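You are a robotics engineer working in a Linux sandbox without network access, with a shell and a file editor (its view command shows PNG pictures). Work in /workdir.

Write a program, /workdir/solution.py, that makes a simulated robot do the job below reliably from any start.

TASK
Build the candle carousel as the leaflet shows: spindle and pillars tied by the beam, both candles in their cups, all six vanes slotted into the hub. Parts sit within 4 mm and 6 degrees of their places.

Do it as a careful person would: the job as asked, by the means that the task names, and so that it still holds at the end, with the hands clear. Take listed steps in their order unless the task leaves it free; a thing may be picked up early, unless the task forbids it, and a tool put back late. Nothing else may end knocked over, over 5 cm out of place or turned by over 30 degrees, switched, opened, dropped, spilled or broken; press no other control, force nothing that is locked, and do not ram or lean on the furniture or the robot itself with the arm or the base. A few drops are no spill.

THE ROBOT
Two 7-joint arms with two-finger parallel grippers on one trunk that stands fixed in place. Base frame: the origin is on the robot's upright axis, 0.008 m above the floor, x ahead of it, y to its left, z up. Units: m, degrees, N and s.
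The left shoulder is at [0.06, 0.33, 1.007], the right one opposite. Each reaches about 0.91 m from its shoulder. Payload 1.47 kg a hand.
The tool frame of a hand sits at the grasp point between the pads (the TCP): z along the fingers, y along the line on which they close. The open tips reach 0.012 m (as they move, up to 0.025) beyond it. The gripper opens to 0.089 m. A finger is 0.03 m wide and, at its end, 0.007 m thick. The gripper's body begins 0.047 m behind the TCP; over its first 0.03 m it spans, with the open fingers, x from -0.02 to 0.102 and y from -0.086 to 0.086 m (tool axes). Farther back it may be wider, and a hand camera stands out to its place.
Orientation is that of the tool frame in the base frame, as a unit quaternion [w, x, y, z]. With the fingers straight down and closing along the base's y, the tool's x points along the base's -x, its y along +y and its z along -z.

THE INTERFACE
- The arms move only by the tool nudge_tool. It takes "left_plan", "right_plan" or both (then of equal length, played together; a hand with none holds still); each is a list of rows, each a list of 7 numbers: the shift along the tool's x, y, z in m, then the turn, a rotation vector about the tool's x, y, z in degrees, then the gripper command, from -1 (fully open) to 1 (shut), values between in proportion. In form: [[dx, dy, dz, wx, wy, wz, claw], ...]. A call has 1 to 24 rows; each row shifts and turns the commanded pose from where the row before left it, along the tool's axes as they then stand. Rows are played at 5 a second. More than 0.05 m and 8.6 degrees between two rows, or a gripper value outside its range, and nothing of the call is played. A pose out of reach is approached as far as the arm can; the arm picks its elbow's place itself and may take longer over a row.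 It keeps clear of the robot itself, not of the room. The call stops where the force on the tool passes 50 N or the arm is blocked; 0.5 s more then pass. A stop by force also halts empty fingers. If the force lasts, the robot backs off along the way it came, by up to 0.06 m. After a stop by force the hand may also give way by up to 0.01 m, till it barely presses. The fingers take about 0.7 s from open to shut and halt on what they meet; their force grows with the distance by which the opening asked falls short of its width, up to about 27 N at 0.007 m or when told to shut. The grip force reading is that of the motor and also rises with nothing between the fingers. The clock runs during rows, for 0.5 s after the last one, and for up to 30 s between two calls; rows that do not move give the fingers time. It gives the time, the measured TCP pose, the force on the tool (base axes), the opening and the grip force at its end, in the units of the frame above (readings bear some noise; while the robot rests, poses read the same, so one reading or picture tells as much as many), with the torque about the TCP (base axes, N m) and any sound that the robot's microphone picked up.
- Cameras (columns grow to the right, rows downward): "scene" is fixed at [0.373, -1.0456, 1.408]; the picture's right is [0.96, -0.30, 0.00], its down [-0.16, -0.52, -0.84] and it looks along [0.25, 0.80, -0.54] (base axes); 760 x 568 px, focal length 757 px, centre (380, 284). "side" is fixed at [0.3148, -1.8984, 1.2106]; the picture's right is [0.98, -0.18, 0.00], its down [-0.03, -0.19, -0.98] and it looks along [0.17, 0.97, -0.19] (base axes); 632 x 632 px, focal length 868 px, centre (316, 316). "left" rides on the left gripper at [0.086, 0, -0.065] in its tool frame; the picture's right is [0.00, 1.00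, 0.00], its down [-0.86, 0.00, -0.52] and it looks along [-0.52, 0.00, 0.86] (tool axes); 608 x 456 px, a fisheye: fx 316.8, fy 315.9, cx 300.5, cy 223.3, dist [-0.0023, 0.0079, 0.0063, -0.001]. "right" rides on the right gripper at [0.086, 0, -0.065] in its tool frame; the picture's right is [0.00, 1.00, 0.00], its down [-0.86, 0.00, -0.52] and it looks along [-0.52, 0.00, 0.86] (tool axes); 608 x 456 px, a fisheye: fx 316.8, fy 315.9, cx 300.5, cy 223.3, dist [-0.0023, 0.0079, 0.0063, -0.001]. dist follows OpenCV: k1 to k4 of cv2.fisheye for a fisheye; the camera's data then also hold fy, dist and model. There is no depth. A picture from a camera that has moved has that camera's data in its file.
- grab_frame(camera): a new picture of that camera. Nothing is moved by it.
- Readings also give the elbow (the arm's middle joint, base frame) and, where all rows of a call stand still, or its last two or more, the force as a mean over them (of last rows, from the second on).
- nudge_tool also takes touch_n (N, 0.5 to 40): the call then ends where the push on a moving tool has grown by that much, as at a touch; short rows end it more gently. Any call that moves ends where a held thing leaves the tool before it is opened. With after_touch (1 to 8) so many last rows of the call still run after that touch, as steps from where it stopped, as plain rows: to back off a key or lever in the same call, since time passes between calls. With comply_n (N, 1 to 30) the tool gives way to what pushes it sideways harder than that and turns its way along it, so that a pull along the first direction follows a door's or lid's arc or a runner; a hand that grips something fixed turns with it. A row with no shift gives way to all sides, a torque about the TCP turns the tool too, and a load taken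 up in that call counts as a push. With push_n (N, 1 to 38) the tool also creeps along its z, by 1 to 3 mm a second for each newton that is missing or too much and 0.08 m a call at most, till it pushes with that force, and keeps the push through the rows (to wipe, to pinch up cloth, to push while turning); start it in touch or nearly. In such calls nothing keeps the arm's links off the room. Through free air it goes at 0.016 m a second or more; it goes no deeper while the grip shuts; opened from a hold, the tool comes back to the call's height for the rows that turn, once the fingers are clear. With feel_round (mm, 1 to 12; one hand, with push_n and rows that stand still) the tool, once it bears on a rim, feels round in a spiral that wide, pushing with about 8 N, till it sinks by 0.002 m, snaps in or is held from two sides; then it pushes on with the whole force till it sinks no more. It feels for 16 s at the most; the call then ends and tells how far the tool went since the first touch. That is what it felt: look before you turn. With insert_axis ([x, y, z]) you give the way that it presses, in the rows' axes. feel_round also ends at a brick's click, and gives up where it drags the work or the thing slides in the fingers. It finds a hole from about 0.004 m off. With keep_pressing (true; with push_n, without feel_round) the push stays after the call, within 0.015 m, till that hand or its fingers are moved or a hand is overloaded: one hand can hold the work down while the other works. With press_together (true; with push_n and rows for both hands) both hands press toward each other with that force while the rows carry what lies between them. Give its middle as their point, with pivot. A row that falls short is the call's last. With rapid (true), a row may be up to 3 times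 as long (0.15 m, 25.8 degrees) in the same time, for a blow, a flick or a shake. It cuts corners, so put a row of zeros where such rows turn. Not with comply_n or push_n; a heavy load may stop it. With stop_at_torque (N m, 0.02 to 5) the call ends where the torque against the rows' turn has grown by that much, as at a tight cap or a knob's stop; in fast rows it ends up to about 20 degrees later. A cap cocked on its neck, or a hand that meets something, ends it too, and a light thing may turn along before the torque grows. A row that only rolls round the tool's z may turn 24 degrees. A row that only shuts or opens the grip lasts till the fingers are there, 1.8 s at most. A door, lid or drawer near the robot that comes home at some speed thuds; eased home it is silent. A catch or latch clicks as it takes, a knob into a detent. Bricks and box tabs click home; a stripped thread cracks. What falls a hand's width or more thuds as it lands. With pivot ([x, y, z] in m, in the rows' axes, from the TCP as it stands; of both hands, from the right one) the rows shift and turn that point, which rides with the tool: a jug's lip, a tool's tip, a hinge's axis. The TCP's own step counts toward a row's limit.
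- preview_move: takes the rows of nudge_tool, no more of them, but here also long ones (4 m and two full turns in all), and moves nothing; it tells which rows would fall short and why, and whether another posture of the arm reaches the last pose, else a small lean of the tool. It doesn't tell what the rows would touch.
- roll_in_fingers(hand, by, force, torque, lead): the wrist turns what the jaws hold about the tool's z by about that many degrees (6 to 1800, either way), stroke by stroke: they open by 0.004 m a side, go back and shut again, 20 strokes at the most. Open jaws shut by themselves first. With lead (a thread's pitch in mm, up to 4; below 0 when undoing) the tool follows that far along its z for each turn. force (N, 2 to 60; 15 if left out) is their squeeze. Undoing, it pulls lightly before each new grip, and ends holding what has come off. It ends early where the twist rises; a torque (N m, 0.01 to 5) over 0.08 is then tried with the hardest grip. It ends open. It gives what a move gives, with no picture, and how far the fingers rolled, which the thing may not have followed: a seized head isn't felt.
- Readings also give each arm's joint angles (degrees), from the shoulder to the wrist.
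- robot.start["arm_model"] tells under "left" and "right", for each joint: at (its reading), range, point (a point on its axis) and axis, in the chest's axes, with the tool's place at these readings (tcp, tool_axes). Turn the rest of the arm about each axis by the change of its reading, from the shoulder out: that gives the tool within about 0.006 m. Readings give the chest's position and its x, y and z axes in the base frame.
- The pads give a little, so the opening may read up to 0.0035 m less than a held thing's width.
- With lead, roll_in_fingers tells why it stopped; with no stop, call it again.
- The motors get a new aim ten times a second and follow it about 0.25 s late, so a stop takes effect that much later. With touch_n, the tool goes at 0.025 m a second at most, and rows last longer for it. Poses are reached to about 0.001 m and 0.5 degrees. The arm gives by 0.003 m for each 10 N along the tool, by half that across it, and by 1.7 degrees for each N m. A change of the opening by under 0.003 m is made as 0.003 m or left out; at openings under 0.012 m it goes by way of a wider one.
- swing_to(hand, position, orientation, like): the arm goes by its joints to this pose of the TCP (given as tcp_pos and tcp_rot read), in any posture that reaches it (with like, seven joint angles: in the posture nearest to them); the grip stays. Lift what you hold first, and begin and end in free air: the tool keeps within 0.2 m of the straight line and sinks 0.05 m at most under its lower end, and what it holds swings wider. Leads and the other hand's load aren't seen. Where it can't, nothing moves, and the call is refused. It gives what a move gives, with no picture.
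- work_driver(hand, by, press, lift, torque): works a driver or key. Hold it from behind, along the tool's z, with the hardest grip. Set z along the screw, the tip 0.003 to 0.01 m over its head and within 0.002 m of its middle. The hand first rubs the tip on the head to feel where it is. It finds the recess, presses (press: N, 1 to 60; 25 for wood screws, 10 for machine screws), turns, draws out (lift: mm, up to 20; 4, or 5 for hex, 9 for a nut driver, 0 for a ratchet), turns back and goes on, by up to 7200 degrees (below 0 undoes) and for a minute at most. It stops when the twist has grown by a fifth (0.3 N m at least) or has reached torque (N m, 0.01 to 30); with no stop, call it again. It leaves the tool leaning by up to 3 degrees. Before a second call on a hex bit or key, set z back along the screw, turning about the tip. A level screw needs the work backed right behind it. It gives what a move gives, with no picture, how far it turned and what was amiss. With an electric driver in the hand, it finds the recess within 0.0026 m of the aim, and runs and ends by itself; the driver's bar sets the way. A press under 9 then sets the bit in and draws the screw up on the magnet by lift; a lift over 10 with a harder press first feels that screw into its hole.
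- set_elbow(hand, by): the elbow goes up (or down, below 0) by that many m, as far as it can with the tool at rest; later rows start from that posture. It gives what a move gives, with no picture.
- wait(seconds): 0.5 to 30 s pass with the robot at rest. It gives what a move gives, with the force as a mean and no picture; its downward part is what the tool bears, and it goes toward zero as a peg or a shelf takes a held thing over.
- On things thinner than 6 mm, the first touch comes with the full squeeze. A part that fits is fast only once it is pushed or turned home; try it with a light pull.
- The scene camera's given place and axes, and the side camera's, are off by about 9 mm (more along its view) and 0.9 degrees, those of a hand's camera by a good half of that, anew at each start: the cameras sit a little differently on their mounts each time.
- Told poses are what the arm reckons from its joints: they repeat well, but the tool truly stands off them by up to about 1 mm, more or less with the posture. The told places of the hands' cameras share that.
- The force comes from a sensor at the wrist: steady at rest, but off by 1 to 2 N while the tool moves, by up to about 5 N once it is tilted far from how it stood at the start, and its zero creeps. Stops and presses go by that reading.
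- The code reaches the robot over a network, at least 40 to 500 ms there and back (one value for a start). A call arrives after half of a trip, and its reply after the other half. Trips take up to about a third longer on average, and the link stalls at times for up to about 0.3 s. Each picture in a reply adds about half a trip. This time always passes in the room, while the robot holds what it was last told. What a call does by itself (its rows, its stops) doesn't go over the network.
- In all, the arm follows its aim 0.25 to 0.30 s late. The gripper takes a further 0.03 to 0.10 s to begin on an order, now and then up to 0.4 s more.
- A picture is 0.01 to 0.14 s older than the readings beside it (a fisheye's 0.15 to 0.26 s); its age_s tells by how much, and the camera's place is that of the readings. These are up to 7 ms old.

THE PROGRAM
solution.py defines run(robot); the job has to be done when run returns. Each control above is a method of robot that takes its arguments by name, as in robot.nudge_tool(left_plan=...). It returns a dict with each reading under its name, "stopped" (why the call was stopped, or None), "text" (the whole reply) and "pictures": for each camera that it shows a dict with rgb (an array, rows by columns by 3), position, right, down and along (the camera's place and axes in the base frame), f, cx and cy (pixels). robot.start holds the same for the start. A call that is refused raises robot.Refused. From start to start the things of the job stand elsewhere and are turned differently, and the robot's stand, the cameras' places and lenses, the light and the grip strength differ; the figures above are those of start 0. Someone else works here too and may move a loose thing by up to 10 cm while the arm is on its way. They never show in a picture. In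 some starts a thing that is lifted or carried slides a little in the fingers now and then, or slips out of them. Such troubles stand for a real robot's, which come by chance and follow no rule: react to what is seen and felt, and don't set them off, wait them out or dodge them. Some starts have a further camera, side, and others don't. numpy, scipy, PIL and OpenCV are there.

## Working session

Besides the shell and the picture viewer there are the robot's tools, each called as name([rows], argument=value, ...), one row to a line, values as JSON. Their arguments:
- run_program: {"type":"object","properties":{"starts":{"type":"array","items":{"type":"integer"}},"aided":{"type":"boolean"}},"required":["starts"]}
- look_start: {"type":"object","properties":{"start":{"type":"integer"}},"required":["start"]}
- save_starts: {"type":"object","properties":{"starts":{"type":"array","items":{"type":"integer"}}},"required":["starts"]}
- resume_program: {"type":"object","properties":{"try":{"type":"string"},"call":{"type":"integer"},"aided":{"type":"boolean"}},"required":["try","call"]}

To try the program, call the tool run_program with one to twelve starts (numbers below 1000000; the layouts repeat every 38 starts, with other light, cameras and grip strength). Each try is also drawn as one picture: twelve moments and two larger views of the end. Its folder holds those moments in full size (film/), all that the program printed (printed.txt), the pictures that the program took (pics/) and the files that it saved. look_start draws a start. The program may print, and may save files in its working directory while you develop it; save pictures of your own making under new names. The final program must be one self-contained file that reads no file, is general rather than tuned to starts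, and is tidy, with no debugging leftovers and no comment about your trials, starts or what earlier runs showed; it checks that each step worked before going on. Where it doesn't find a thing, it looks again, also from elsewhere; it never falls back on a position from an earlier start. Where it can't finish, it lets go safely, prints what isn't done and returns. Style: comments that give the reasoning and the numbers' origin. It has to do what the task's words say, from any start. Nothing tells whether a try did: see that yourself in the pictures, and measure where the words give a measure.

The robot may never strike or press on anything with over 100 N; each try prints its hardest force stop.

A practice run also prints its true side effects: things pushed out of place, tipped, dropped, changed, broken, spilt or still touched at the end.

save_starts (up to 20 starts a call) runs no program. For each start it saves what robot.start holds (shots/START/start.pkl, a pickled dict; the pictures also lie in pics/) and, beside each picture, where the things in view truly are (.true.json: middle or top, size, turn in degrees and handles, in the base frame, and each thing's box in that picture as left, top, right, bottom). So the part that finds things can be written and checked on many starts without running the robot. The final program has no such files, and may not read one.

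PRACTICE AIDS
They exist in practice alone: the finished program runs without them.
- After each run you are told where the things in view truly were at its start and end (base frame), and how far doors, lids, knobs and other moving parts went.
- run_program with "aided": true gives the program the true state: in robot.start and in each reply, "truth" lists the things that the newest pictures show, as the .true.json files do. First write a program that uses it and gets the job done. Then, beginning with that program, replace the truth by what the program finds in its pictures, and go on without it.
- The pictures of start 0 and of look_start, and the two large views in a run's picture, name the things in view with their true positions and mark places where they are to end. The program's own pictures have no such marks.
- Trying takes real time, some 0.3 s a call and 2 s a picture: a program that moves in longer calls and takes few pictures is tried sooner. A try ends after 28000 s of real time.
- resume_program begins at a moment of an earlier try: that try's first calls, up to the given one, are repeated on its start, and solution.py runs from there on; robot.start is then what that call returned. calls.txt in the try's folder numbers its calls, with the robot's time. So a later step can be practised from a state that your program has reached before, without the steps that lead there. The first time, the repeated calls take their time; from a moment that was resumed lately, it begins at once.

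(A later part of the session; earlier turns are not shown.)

View /workdir/m.jpg

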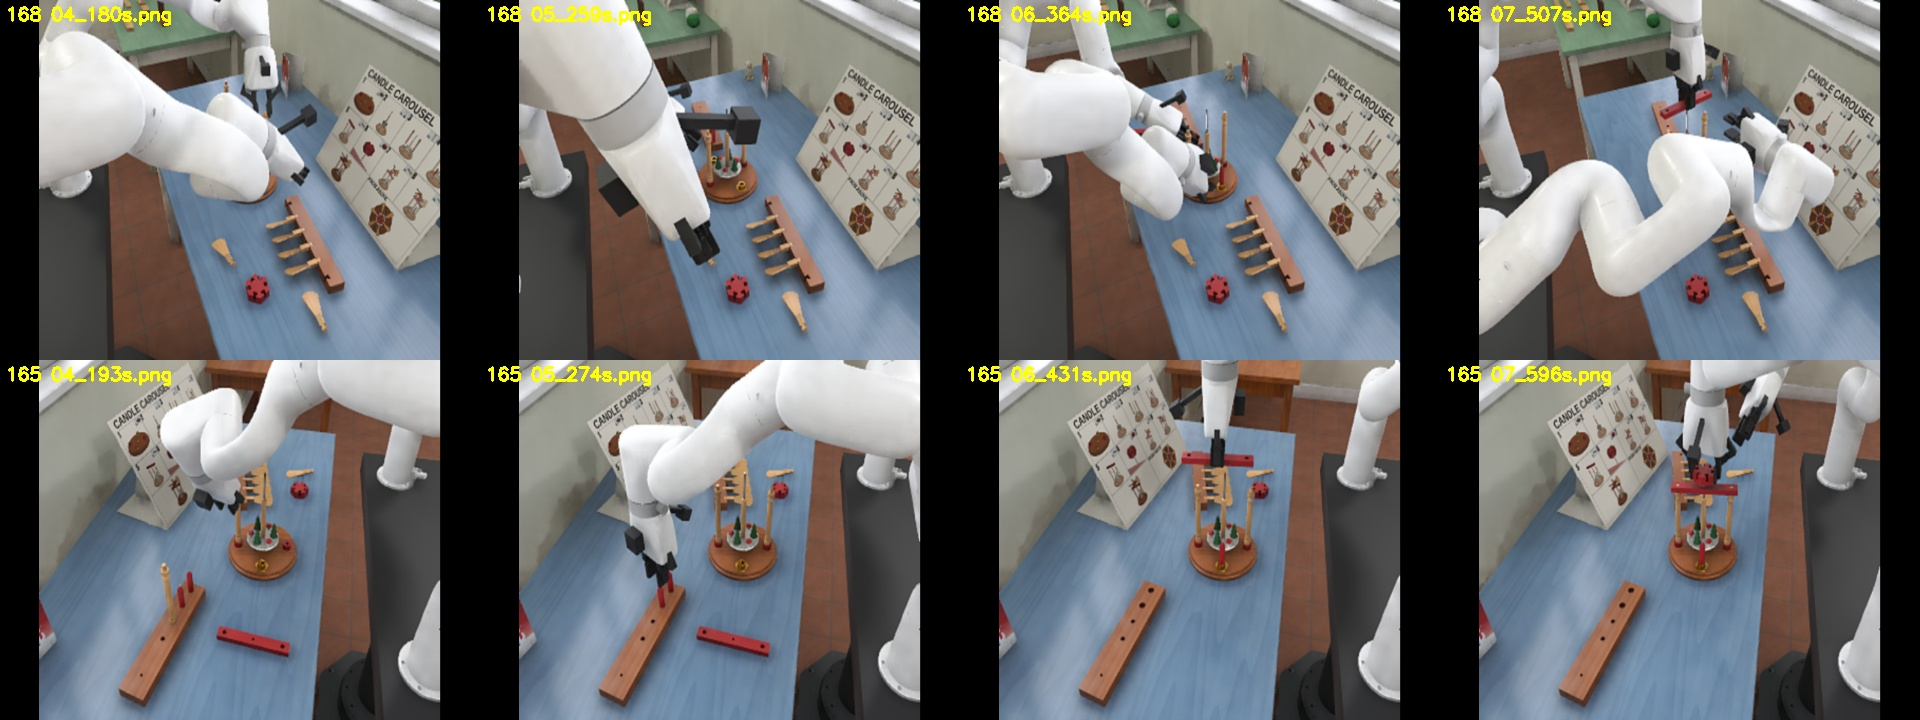

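run_program(starts=[170,171,172,173,174,175,176,177,178,179,180,181])

```text
start 170: the program ran to its end; ended at 1412 s after 741 calls; force stops 0; side effects: none; picture: runs/043_start170/film.png
truly, at the start (base frame, m): carousel base middle [0.587, -0.047, 0.751], turned -6.0 degrees; carousel spindle middle [0.701, 0.47, 0.832], turned -176.0 degrees; carousel pillar middle [0.679, 0.234, 0.825], turned -30.0 degrees; carousel candle middle [0.633, 0.157, 0.773], turned -30.0 degrees; carousel pillar middle [0.656, 0.196, 0.825], turned -30.0 degrees; carousel candle middle [0.61, 0.118, 0.773], turned -30.0 degrees; carousel beam middle [0.487, 0.396, 0.739], turned -3.0 degrees; carousel hub middle [0.418, -0.113, 0.743], turned 59.0 degrees; carousel vane middle [0.66, -0.191, 0.75], turned 173.0 degrees; carousel vane middle [0.654, -0.236, 0.75], turned 173.0 degrees; carousel vane middle [0.649, -0.282, 0.75], turned 173.0 degrees; carousel vane middle [0.431, -0.281, 0.739], turned 79.0 degrees; carousel vane middle [0.638, -0.373, 0.75], turned 173.0 degrees; carousel vane middle [0.514, -0.444, 0.739], turned 144.0 degrees; carousel parts block middle [0.671, 0.222, 0.744], turned -120.0 degrees; vane rail middle [0.703, -0.312, 0.745], turned 173.0 degrees
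truly, at the end (base frame, m): carousel base middle [0.587, -0.047, 0.751], turned -5.0 degrees; carousel spindle middle [0.587, -0.047, 0.852], turned 130.0 degrees; carousel pillar middle [0.519, -0.04, 0.836], turned -51.0 degrees; carousel candle middle [0.581, -0.118, 0.788], turned -36.0 degrees; carousel pillar middle [0.655, -0.053, 0.836], turned 39.0 degrees; carousel candle middle [0.594, 0.024, 0.788], turned -51.0 degrees; carousel beam middle [0.588, -0.047, 0.913], turned -5.0 degrees; carousel hub middle [0.587, -0.047, 0.947], turned 113.0 degrees; carousel vane middle [0.549, -0.098, 0.95], turned -127.0 degrees; carousel vane middle [0.649, -0.055, 0.951], turned -7.0 degrees; carousel vane middle [0.524, -0.04, 0.95], turned 173.0 degrees; carousel vane middle [0.562, 0.011, 0.95], turned 113.0 degrees; carousel vane middle [0.624, 0.003, 0.95], turned 53.0 degrees; carousel vane middle [0.611, -0.105, 0.95], turned -67.0 degrees
The carousel is built.

start 171: the program ran to its end; ended at 1758 s after 812 calls; force stops 0; side effects: none; picture: runs/043_start171/film.png
truly, at the start (base frame, m): carousel base middle [0.555, 0.074, 0.753], turned -115.0 degrees; carousel spindle middle [0.635, 0.59, 0.834], turned -41.0 degrees; carousel pillar middle [0.583, 0.414, 0.827], turned -12.0 degrees; carousel candle middle [0.565, 0.326, 0.775], turned -12.0 degrees; carousel pillar middle [0.574, 0.37, 0.827], turned -12.0 degrees; carousel candle middle [0.556, 0.282, 0.775], turned -12.0 degrees; carousel beam middle [0.406, 0.297, 0.74], turned 130.0 degrees; carousel hub middle [0.427, -0.237, 0.745], turned -13.0 degrees; carousel vane middle [0.61, -0.109, 0.752], turned -180.0 degrees; carousel vane middle [0.61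, -0.155, 0.752], turned -180.0 degrees; carousel vane middle [0.61, -0.201, 0.752], turned -180.0 degrees; carousel vane middle [0.61, -0.247, 0.752], turned -180.0 degrees; carousel vane middle [0.508, -0.274, 0.741], turned 90.0 degrees; carousel vane middle [0.61, -0.339, 0.752], turned -180.0 degrees; carousel parts block middle [0.58, 0.399, 0.745], turned -102.0 degrees
truly, at the end (base frame, m): carousel base middle [0.555, 0.074, 0.753], turned -115.0 degrees; carousel spindle middle [0.555, 0.074, 0.854], turned -101.0 degrees; carousel pillar middle [0.527, 0.012, 0.838], turned -39.0 degrees; carousel candle middle [0.62, 0.045, 0.79], turned -174.0 degrees; carousel pillar middle [0.583, 0.136, 0.838], turned 144.0 degrees; carousel candle middle [0.49, 0.103, 0.79], turned -37.0 degrees; carousel beam middle [0.555, 0.074, 0.914], turned 65.0 degrees; carousel hub middle [0.554, 0.074, 0.949], turned 124.0 degrees; carousel vane middle [0.526, 0.017, 0.952], turned -116.0 degrees; carousel vane middle [0.617, 0.078, 0.953], turned 4.0 degrees; carousel vane middle [0.519, 0.126, 0.952], turned 124.0 degrees; carousel vane middle [0.491, 0.07, 0.952], turned -176.0 degrees; carousel vane middle [0.589, 0.021, 0.952], turned -56.0 degrees; carousel vane middle [0.582, 0.13, 0.952], turned 64.0 degrees; carousel parts block middle [0.58, 0.399, 0.745], turned -102.0 degrees
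vane 5 of 6: the vane has shifted in the fingers
The carousel is built.

start 172: the program ran to its end; ended at 1171 s after 670 calls; force stops 0; side effects: none; picture: runs/043_start172/film.png
truly, at the start (base frame, m): carousel base middle [0.43, 0.109, 0.752], turned 114.0 degrees; carousel spindle middle [0.741, 0.339, 0.833], turned 80.0 degrees; carousel pillar middle [0.68, 0.262, 0.826], turned -16.0 degrees; carousel candle middle [0.655, 0.176, 0.774], turned -16.0 degrees; carousel pillar middle [0.667, 0.219, 0.826], turned -16.0 degrees; carousel candle middle [0.642, 0.132, 0.774], turned -16.0 degrees; carousel beam middle [0.433, 0.346, 0.74], turned -117.0 degrees; carousel hub middle [0.439, -0.191, 0.744], turned 81.0 degrees; carousel vane middle [0.493, -0.094, 0.74], turned -165.0 degrees; carousel vane middle [0.618, -0.193, 0.752], turned -174.0 degrees; carousel vane middle [0.622, -0.239, 0.752], turned -174.0 degrees; carousel vane middle [0.446, -0.284, 0.74], turned -169.0 degrees; carousel vane middle [0.512, -0.344, 0.74], turned -149.0 degrees; carousel vane middle [0.472, -0.469, 0.74], turned 162.0 degrees; vane rail middle [0.681, -0.256, 0.746], turned -174.0 degrees
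truly, at the end (base frame, m): carousel base middle [0.43, 0.109, 0.752], turned 114.0 degrees; carousel spindle middle [0.43, 0.11, 0.853], turned 122.0 degrees; carousel pillar middle [0.403, 0.171, 0.837], turned -7.0 degrees; carousel candle middle [0.495, 0.138, 0.789], turned 53.0 degrees; carousel pillar middle [0.458, 0.047, 0.837], turned -22.0 degrees; carousel candle middle [0.366, 0.08, 0.789], turned -82.0 degrees; carousel beam middle [0.43, 0.109, 0.914], turned 114.0 degrees; carousel hub middle [0.43, 0.11, 0.948], turned 54.0 degrees; carousel vane middle [0.468, 0.161, 0.951], turned 54.0 degrees; carousel vane middle [0.456, 0.053, 0.952], turned -66.0 degrees; carousel vane middle [0.368, 0.117, 0.952], turned 174.0 degrees; carousel vane middle [0.394, 0.059, 0.952], turned -126.0 degrees; carousel vane middle [0.493, 0.104, 0.952], turned -6.0 degrees; carousel vane middle [0.405, 0.168, 0.951], turned 114.0 degrees
The carousel is built.

start 173: the program ran to its end; ended at 1199 s after 681 calls; force stops 0; side effects: none; picture: runs/043_start173/film.png
truly, at the start (base frame, m): carousel base middle [0.486, 0.064, 0.751], turned 172.0 degrees; carousel spindle middle [0.501, 0.509, 0.82], turned 143.0 degrees; carousel pillar middle [0.596, 0.391, 0.825], turned 3.0 degrees; carousel candle middle [0.6, 0.302, 0.773], turned 3.0 degrees; carousel pillar middle [0.598, 0.347, 0.825], turned 3.0 degrees; carousel candle middle [0.602, 0.257, 0.773], turned 3.0 degrees; carousel beam middle [0.413, 0.283, 0.739], turned 138.0 degrees; carousel hub middle [0.405, -0.125, 0.743], turned 27.0 degrees; carousel vane middle [0.578, -0.102, 0.75], turned 177.0 degrees; carousel vane middle [0.576, -0.148, 0.75], turned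 177.0 degrees; carousel vane middle [0.574, -0.194, 0.75], turned 177.0 degrees; carousel vane middle [0.571, -0.24, 0.75], turned 177.0 degrees; carousel vane middle [0.569, -0.286, 0.75], turned 177.0 degrees; carousel vane middle [0.505, -0.396, 0.739], turned -107.0 degrees; carousel parts block middle [0.596, 0.376, 0.744], turned -87.0 degrees; vane rail middle [0.629, -0.22, 0.745], turned 177.0 degrees
truly, at the end (base frame, m): carousel base middle [0.486, 0.064, 0.751], turned 172.0 degrees; carousel spindle middle [0.486, 0.064, 0.852], turned -33.0 degrees; carousel pillar middle [0.553, 0.054, 0.836], turned -21.0 degrees; carousel candle middle [0.496, 0.134, 0.788], turned -66.0 degrees; carousel pillar middle [0.419, 0.074, 0.836], turned -6.0 degrees; carousel candle middle [0.476, -0.006, 0.788], turned -98.0 degrees; carousel beam middle [0.486, 0.065, 0.913], turned 172.0 degrees; carousel hub middle [0.486, 0.064, 0.947], turned 171.0 degrees; carousel vane middle [0.509, 0.005, 0.95], turned -69.0 degrees; carousel vane middle [0.424, 0.073, 0.951], turned 171.0 degrees; carousel vane middle [0.526, 0.113, 0.951], turned 51.0 degrees; carousel vane middle [0.549, 0.054, 0.95], turned -9.0 degrees; carousel vane middle [0.464, 0.123, 0.951], turned 111.0 degrees; carousel vane middle [0.447, 0.015, 0.95], turned -129.0 degrees
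hub 1 of 1: the hub slipped out of the left hand
The carousel is built.

start 174: the program ran to its end; ended at 1291 s after 684 calls; force stops 0; side effects: none; picture: runs/043_start174/film.png
truly, at the start (base frame, m): carousel base middle [0.627, -0.093, 0.755], turned -97.0 degrees; carousel spindle middle [0.528, 0.423, 0.836], turned -57.0 degrees; carousel pillar middle [0.714, 0.202, 0.829], turned 18.0 degrees; carousel candle middle [0.742, 0.116, 0.777], turned 18.0 degrees; carousel pillar middle [0.728, 0.159, 0.829], turned 18.0 degrees; carousel candle middle [0.756, 0.074, 0.777], turned 18.0 degrees; carousel beam middle [0.528, 0.165, 0.743], turned 49.0 degrees; carousel hub middle [0.434, -0.255, 0.747], turned -15.0 degrees; carousel vane middle [0.677, -0.261, 0.754], turned 162.0 degrees; carousel vane middle [0.663, -0.304, 0.754], turned 162.0 degrees; carousel vane middle [0.649, -0.348, 0.754], turned 162.0 degrees; carousel vane middle [0.634, -0.392, 0.754], turned 162.0 degrees; carousel vane middle [0.516, -0.408, 0.743], turned 147.0 degrees; carousel vane middle [0.416, -0.589, 0.743], turned -146.0 degrees; carousel parts block middle [0.718, 0.188, 0.748], turned -72.0 degrees
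truly, at the end (base frame, m): carousel base middle [0.627, -0.093, 0.755], turned -97.0 degrees; carousel spindle middle [0.627, -0.093, 0.856], turned -143.0 degrees; carousel pillar middle [0.636, -0.026, 0.84], turned 68.0 degrees; carousel candle middle [0.697, -0.102, 0.792], turned 113.0 degrees; carousel pillar middle [0.618, -0.161, 0.84], turned 100.0 degrees; carousel candle middle [0.557, -0.084, 0.792], turned -4.0 degrees; carousel beam middle [0.627, -0.093, 0.917], turned -97.0 degrees; carousel hub middle [0.626, -0.093, 0.951], turned 81.0 degrees; carousel vane middle [0.615, -0.155, 0.955], turned -99.0 degrees; carousel vane middle [0.684, -0.07, 0.955], turned 21.0 degrees; carousel vane middle [0.636, -0.03, 0.954], turned 81.0 degrees; carousel vane middle [0.675, -0.132, 0.955], turned -39.0 degrees; carousel vane middle [0.567, -0.115, 0.954], turned -159.0 degrees; carousel vane middle [0.577, -0.053, 0.954], turned 141.0 degrees
The carousel is built.

start 175: the program ran to its end; ended at 1161 s after 638 calls; force stops 0; side effects: none; picture: runs/043_start175/film.png
truly, at the start (base frame, m): carousel base middle [0.642, -0.041, 0.769], turned -2.0 degrees; carousel spindle middle [0.545, 0.395, 0.838], turned 97.0 degrees; carousel pillar middle [0.643, 0.322, 0.843], turned 9.0 degrees; carousel candle middle [0.658, 0.233, 0.791], turned 9.0 degrees; carousel pillar middle [0.651, 0.277, 0.843], turned 9.0 degrees; carousel candle middle [0.665, 0.189, 0.791], turned 9.0 degrees; carousel beam middle [0.426, 0.299, 0.756], turned 122.0 degrees; carousel hub middle [0.419, 0.01, 0.761], turned 85.0 degrees; carousel vane middle [0.433, -0.091, 0.756], turned 136.0 degrees; carousel vane middle [0.56,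 -0.246, 0.768], turned -171.0 degrees; carousel vane middle [0.567, -0.291, 0.768], turned -171.0 degrees; carousel vane middle [0.574, -0.336, 0.768], turned -171.0 degrees; carousel vane middle [0.581, -0.382, 0.768], turned -171.0 degrees; carousel vane middle [0.439, -0.43, 0.756], turned 97.0 degrees
truly, at the end (base frame, m): carousel base middle [0.642, -0.041, 0.769], turned -2.0 degrees; carousel spindle middle [0.642, -0.041, 0.87], turned -7.0 degrees; carousel pillar middle [0.574, -0.039, 0.854], turned -21.0 degrees; carousel candle middle [0.644, 0.03, 0.806], turned -7.0 degrees; carousel pillar middle [0.71, -0.043, 0.854], turned -172.0 degrees; carousel candle middle [0.64, -0.112, 0.806], turned -23.0 degrees; carousel beam middle [0.643, -0.041, 0.93], turned -2.0 degrees; carousel hub middle [0.642, -0.041, 0.965], turned -121.0 degrees; carousel vane middle [0.673, -0.096, 0.968], turned -61.0 degrees; carousel vane middle [0.675, 0.013, 0.968], turned 59.0 degrees; carousel vane middle [0.579, -0.04, 0.968], turned 179.0 degrees; carousel vane middle [0.705, -0.042, 0.968], turned -1.0 degrees; carousel vane middle [0.612, 0.014, 0.968], turned 119.0 degrees; carousel vane middle [0.61, -0.095, 0.968], turned -121.0 degrees
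The carousel is built.

start 176: the program ran to its end; ended at 1583 s after 729 calls; force stops 0; side effects: none; picture: runs/043_start176/film.png
truly, at the start (base frame, m): carousel base middle [0.682, 0.046, 0.749], turned -178.0 degrees; carousel spindle middle [0.782, 0.402, 0.83], turned -137.0 degrees; carousel pillar middle [0.678, 0.376, 0.823], turned 2.0 degrees; carousel candle middle [0.68, 0.286, 0.771], turned 2.0 degrees; carousel pillar middle [0.679, 0.331, 0.823], turned 2.0 degrees; carousel candle middle [0.681, 0.241, 0.771], turned 2.0 degrees; carousel beam middle [0.514, 0.404, 0.737], turned -45.0 degrees; carousel hub middle [0.498, -0.137, 0.741], turned -49.0 degrees; carousel vane middle [0.778, -0.142, 0.749], turned 163.0 degrees; carousel vane middle [0.764, -0.186, 0.749], turned 163.0 degrees; carousel vane middle [0.751, -0.229, 0.749], turned 163.0 degrees; carousel vane middle [0.737, -0.273, 0.749], turned 163.0 degrees; carousel vane middle [0.582, -0.294, 0.737], turned 72.0 degrees; carousel vane middle [0.71, -0.361, 0.749], turned 163.0 degrees
truly, at the end (base frame, m): carousel base middle [0.682, 0.045, 0.749], turned -179.0 degrees; carousel spindle middle [0.681, 0.045, 0.85], turned -106.0 degrees; carousel pillar middle [0.75, 0.047, 0.834], turned 3.0 degrees; carousel candle middle [0.68, 0.116, 0.786], turned -27.0 degrees; carousel pillar middle [0.614, 0.044, 0.834], turned -20.0 degrees; carousel candle middle [0.683, -0.026, 0.786], turned 63.0 degrees; carousel beam middle [0.682, 0.045, 0.911], turned 1.0 degrees; carousel hub middle [0.681, 0.044, 0.945], turned 0.0 degrees; carousel vane middle [0.618, 0.044, 0.949], turned -180.0 degrees; carousel vane middle [0.713, 0.099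, 0.949], turned 60.0 degrees; carousel vane middle [0.744, 0.045, 0.949], turned 0.0 degrees; carousel vane middle [0.65, -0.01, 0.948], turned -120.0 degrees; carousel vane middle [0.65, 0.099, 0.949], turned 120.0 degrees; carousel vane middle [0.713, -0.01, 0.948], turned -60.0 degrees
beam 1 of 1: the beam is not where it was
The carousel is built.

start 177: the program ran to its end; ended at 1353 s after 662 calls; force stops 0; side effects: none; picture: runs/043_start177/film.png
truly, at the start (base frame, m): carousel base middle [0.539, -0.033, 0.758], turned 180.0 degrees; carousel spindle middle [0.752, 0.396, 0.839], turned 134.0 degrees; carousel pillar middle [0.593, 0.258, 0.832], turned 10.0 degrees; carousel candle middle [0.609, 0.17, 0.78], turned 10.0 degrees; carousel pillar middle [0.601, 0.214, 0.832], turned 10.0 degrees; carousel candle middle [0.617, 0.125, 0.78], turned 10.0 degrees; carousel beam middle [0.41, 0.179, 0.745], turned 10.0 degrees; carousel hub middle [0.435, -0.308, 0.75], turned -147.0 degrees; carousel vane middle [0.58, -0.208, 0.757], turned -175.0 degrees; carousel vane middle [0.584, -0.254, 0.757], turned -175.0 degrees; carousel vane middle [0.588, -0.3, 0.757], turned -175.0 degrees; carousel vane middle [0.592, -0.421, 0.745], turned -87.0 degrees; carousel vane middle [0.448, -0.406, 0.745], turned 151.0 degrees; carousel vane middle [0.493, -0.556, 0.745], turned -147.0 degrees; carousel parts block middle [0.595, 0.244, 0.75], turned -80.0 degrees; vane rail middle [0.647, -0.318, 0.752], turned -175.0 degrees
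truly, at the end (base frame, m): carousel base middle [0.539, -0.033, 0.758], turned 180.0 degrees; carousel spindle middle [0.538, -0.033, 0.859], turned 99.0 degrees; carousel pillar middle [0.471, -0.033, 0.843], turned -20.0 degrees; carousel candle middle [0.539, 0.038, 0.795], turned -5.0 degrees; carousel pillar middle [0.607, -0.033, 0.843], turned 41.0 degrees; carousel candle middle [0.539, -0.104, 0.795], turned 10.0 degrees; carousel beam middle [0.539, -0.033, 0.919], turned 0.0 degrees; carousel hub middle [0.537, -0.033, 0.954], turned -1.0 degrees; carousel vane middle [0.505, -0.087, 0.957], turned -121.0 degrees; carousel vane middle [0.507, 0.022, 0.956], turned 119.0 degrees; carousel vane middle [0.6, -0.033, 0.957], turned -1.0 degrees; carousel vane middle [0.569, 0.022, 0.957], turned 59.0 degrees; carousel vane middle [0.474, -0.032, 0.956], turned 179.0 degrees; carousel vane middle [0.568, -0.088, 0.957], turned -61.0 degrees
The carousel is built.

start 178: the program ran to its end; ended at 1025 s after 567 calls; force stops 0; side effects: none; picture: runs/043_start178/film.png
truly, at the start (base frame, m): carousel base middle [0.441, 0.043, 0.753], turned -126.0 degrees; carousel spindle middle [0.736, 0.445, 0.834], turned 75.0 degrees; carousel pillar middle [0.71, 0.186, 0.827], turned -18.0 degrees; carousel candle middle [0.683, 0.101, 0.775], turned -18.0 degrees; carousel pillar middle [0.697, 0.144, 0.827], turned -18.0 degrees; carousel candle middle [0.669, 0.058, 0.775], turned -18.0 degrees; carousel beam middle [0.576, 0.332, 0.741], turned 108.0 degrees; carousel hub middle [0.496, -0.259, 0.745], turned 35.0 degrees; carousel vane middle [0.626, -0.198, 0.753], turned 167.0 degrees; carousel vane middle [0.616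, -0.242, 0.753], turned 167.0 degrees; carousel vane middle [0.605, -0.287, 0.753], turned 167.0 degrees; carousel vane middle [0.595, -0.332, 0.753], turned 167.0 degrees; carousel vane middle [0.585, -0.377, 0.753], turned 167.0 degrees; carousel vane middle [0.44, -0.478, 0.741], turned -4.0 degrees; vane rail middle [0.656, -0.323, 0.747], turned 167.0 degrees; candle carousel leaflet middle [0.872, -0.202, 0.867], turned -95.0 degrees
truly, at the end (base frame, m): carousel base middle [0.441, 0.043, 0.753], turned -126.0 degrees; carousel spindle middle [0.441, 0.043, 0.854], turned 15.0 degrees; carousel pillar middle [0.401, -0.012, 0.838], turned 36.0 degrees; carousel candle middle [0.384, 0.085, 0.79], turned -9.0 degrees; carousel pillar middle [0.482, 0.098, 0.838], turned 66.0 degrees; carousel candle middle [0.498, 0.002, 0.79], turned 81.0 degrees; carousel beam middle [0.441, 0.043, 0.915], turned -126.0 degrees; carousel hub middle [0.44, 0.043, 0.949], turned -67.0 degrees; carousel vane middle [0.416, 0.101, 0.953], turned 113.0 degrees; carousel vane middle [0.465, -0.015, 0.953], turned -67.0 degrees; carousel vane middle [0.503, 0.035, 0.953], turned -7.0 degrees; carousel vane middle [0.478, 0.093, 0.953], turned 53.0 degrees; carousel vane middle [0.378, 0.051, 0.952], turned 173.0 degrees; carousel vane middle [0.402, -0.007, 0.952], turned -127.0 degrees
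The carousel is built.

start 179: the program ran to its end; ended at 1349 s after 693 calls; force stops 0; side effects: none; picture: runs/043_start179/film.png
truly, at the start (base frame, m): carousel base middle [0.641, -0.176, 0.757], turned -101.0 degrees; carousel spindle middle [0.924, 0.109, 0.838], turned -130.0 degrees; carousel pillar middle [0.718, 0.184, 0.831], turned -5.0 degrees; carousel candle middle [0.71, 0.095, 0.779], turned -5.0 degrees; carousel pillar middle [0.714, 0.139, 0.831], turned -5.0 degrees; carousel candle middle [0.705, 0.05, 0.779], turned -5.0 degrees; carousel beam middle [0.581, 0.169, 0.745], turned 116.0 degrees; carousel hub middle [0.444, -0.325, 0.749], turned -122.0 degrees; carousel vane middle [0.533, -0.367, 0.745], turned -84.0 degrees; carousel vane middle [0.672, -0.36, 0.757], turned 159.0 degrees; carousel vane middle [0.655, -0.403, 0.757], turned 159.0 degrees; carousel vane middle [0.639, -0.447, 0.757], turned 159.0 degrees; carousel vane middle [0.623, -0.49, 0.757], turned 159.0 degrees; carousel vane middle [0.607, -0.533, 0.757], turned 159.0 degrees; vane rail middle [0.701, -0.445, 0.751], turned 159.0 degrees
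truly, at the end (base frame, m): carousel base middle [0.641, -0.176, 0.757], turned -101.0 degrees; carousel spindle middle [0.641, -0.177, 0.858], turned -117.0 degrees; carousel pillar middle [0.654, -0.11, 0.842], turned 43.0 degrees; carousel candle middle [0.571, -0.162, 0.794], turned -30.0 degrees; carousel pillar middle [0.627, -0.243, 0.842], turned 73.0 degrees; carousel candle middle [0.71, -0.19, 0.794], turned 28.0 degrees; carousel beam middle [0.641, -0.177, 0.919], turned 79.0 degrees; carousel hub middle [0.64, -0.177, 0.953], turned -42.0 degrees; carousel vane middle [0.628, -0.239, 0.956], turned -102.0 degrees; carousel vane middle [0.593, -0.136, 0.957], turned 138.0 degrees; carousel vane middle [0.653, -0.116, 0.957], turned 78.0 degrees; carousel vane middle [0.7, -0.158, 0.957], turned 18.0 degrees; carousel vane middle [0.58, -0.197, 0.956], turned -162.0 degrees; carousel vane middle [0.687, -0.219, 0.957], turned -42.0 degrees
The carousel is built.

start 180: the program ran to its end; ended at 1630 s after 786 calls; force stops 0; side effects: none; picture: runs/043_start180/film.png
truly, at the start (base frame, m): carousel base middle [0.725, 0.111, 0.756], turned 166.0 degrees; carousel spindle middle [0.552, 0.579, 0.837], turned 138.0 degrees; carousel pillar middle [0.742, 0.407, 0.83], turned -1.0 degrees; carousel candle middle [0.741, 0.317, 0.778], turned -1.0 degrees; carousel pillar middle [0.742, 0.362, 0.83], turned -1.0 degrees; carousel candle middle [0.74, 0.272, 0.778], turned -1.0 degrees; carousel beam middle [0.573, 0.3, 0.743], turned -14.0 degrees; carousel hub middle [0.532, -0.179, 0.748], turned -172.0 degrees; carousel vane middle [0.661, -0.051, 0.755], turned 180.0 degrees; carousel vane middle [0.795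, -0.158, 0.744], turned -101.0 degrees; carousel vane middle [0.661, -0.143, 0.755], turned 180.0 degrees; carousel vane middle [0.661, -0.189, 0.755], turned 180.0 degrees; carousel vane middle [0.661, -0.235, 0.755], turned 180.0 degrees; carousel vane middle [0.681, -0.394, 0.744], turned -167.0 degrees; vane rail middle [0.718, -0.166, 0.75], turned 180.0 degrees
truly, at the end (base frame, m): carousel base middle [0.725, 0.111, 0.756], turned 166.0 degrees; carousel spindle middle [0.726, 0.111, 0.857], turned 114.0 degrees; carousel pillar middle [0.659, 0.128, 0.841], turned -15.0 degrees; carousel candle middle [0.708, 0.043, 0.793], turned 0.0 degrees; carousel pillar middle [0.791, 0.095, 0.841], turned -90.0 degrees; carousel candle middle [0.743, 0.181, 0.793], turned 60.0 degrees; carousel beam middle [0.726, 0.112, 0.917], turned -14.0 degrees; carousel hub middle [0.726, 0.112, 0.952], turned -75.0 degrees; carousel vane middle [0.787, 0.095, 0.955], turned -15.0 degrees; carousel vane middle [0.681, 0.067, 0.955], turned -135.0 degrees; carousel vane middle [0.665, 0.128, 0.955], turned 165.0 degrees; carousel vane middle [0.771, 0.156, 0.955], turned 45.0 degrees; carousel vane middle [0.742, 0.051, 0.955], turned -75.0 degrees; carousel vane middle [0.71, 0.172, 0.955], turned 105.0 degrees
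The carousel is built.

start 181: the program ran to its end; ended at 1129 s after 606 calls; force stops 0; side effects: none; picture: runs/043_start181/film.png
truly, at the start (base frame, m): carousel base middle [0.472, 0.069, 0.756], turned -22.0 degrees; carousel spindle middle [0.552, 0.477, 0.825], turned 103.0 degrees; carousel pillar middle [0.695, 0.385, 0.83], turned 22.0 degrees; carousel candle middle [0.729, 0.302, 0.778], turned 22.0 degrees; carousel pillar middle [0.712, 0.344, 0.83], turned 22.0 degrees; carousel candle middle [0.746, 0.26, 0.778], turned 22.0 degrees; carousel beam middle [0.465, 0.314, 0.743], turned -171.0 degrees; carousel hub middle [0.497, -0.134, 0.748], turned 123.0 degrees; carousel vane middle [0.706, -0.089, 0.755], turned -175.0 degrees; carousel vane middle [0.71, -0.135, 0.755], turned -175.0 degrees; carousel vane middle [0.713, -0.181, 0.755], turned -175.0 degrees; carousel vane middle [0.717, -0.227, 0.755], turned -175.0 degrees; carousel vane middle [0.7, -0.368, 0.744], turned -65.0 degrees; carousel vane middle [0.517, -0.36, 0.744], turned 23.0 degrees
truly, at the end (base frame, m): carousel base middle [0.472, 0.069, 0.756], turned -22.0 degrees; carousel spindle middle [0.471, 0.069, 0.857], turned 22.0 degrees; carousel pillar middle [0.534, 0.043, 0.841], turned -30.0 degrees; carousel candle middle [0.498, 0.134, 0.793], turned 104.0 degrees; carousel pillar middle [0.409, 0.095, 0.841], turned 74.0 degrees; carousel candle middle [0.444, 0.003, 0.793], turned -16.0 degrees; carousel beam middle [0.472, 0.069, 0.917], turned 158.0 degrees; carousel hub middle [0.471, 0.069, 0.952], turned -143.0 degrees; carousel vane middle [0.463, 0.132, 0.955], turned 97.0 degrees; carousel vane middle [0.413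, 0.094, 0.955], turned 157.0 degrees; carousel vane middle [0.528, 0.044, 0.955], turned -23.0 degrees; carousel vane middle [0.42, 0.032, 0.955], turned -143.0 degrees; carousel vane middle [0.521, 0.107, 0.955], turned 37.0 degrees; carousel vane middle [0.478, 0.007, 0.955], turned -83.0 degrees
The carousel is built.
```

```bash
cd /workdir; python - <<'E'
import cv2,glob,numpy as np
ims=[]
for s in range(170,182):
    f=sorted(glob.glob(f'/workdir/runs/043_start{s}/film/*'))
    im=cv2.imread(f[-1]); h,w=im.shape[:2]
    im=cv2.resize(im[int(h*.15):int(h*.79), int(w*.2):int(w*.8)],(320,256)); cv2.putText(im,str(s),(5,20),0,.7,(0,255,255),2); ims.append(im)
P=sorted(glob.glob('/workdir/runs/042_start168/pics/*left.png'))
print([p.split('/')[-1][:3] for p in P][:32])
cv2.imwrite('/workdir/m.jpg',np.vstack([np.hstack(ims[i:i+4]) for i in (0,4,8)]))
E
```

```text
['000', '009', '012', '016', '039', '061', '066', '072', '085', '106', '118', '123', '137', '161', '166', '171', '182', '204', '209', '214', '233', '253', '257', '271', '275', '284', '293', '298', '302', '323', '346', '351']
```

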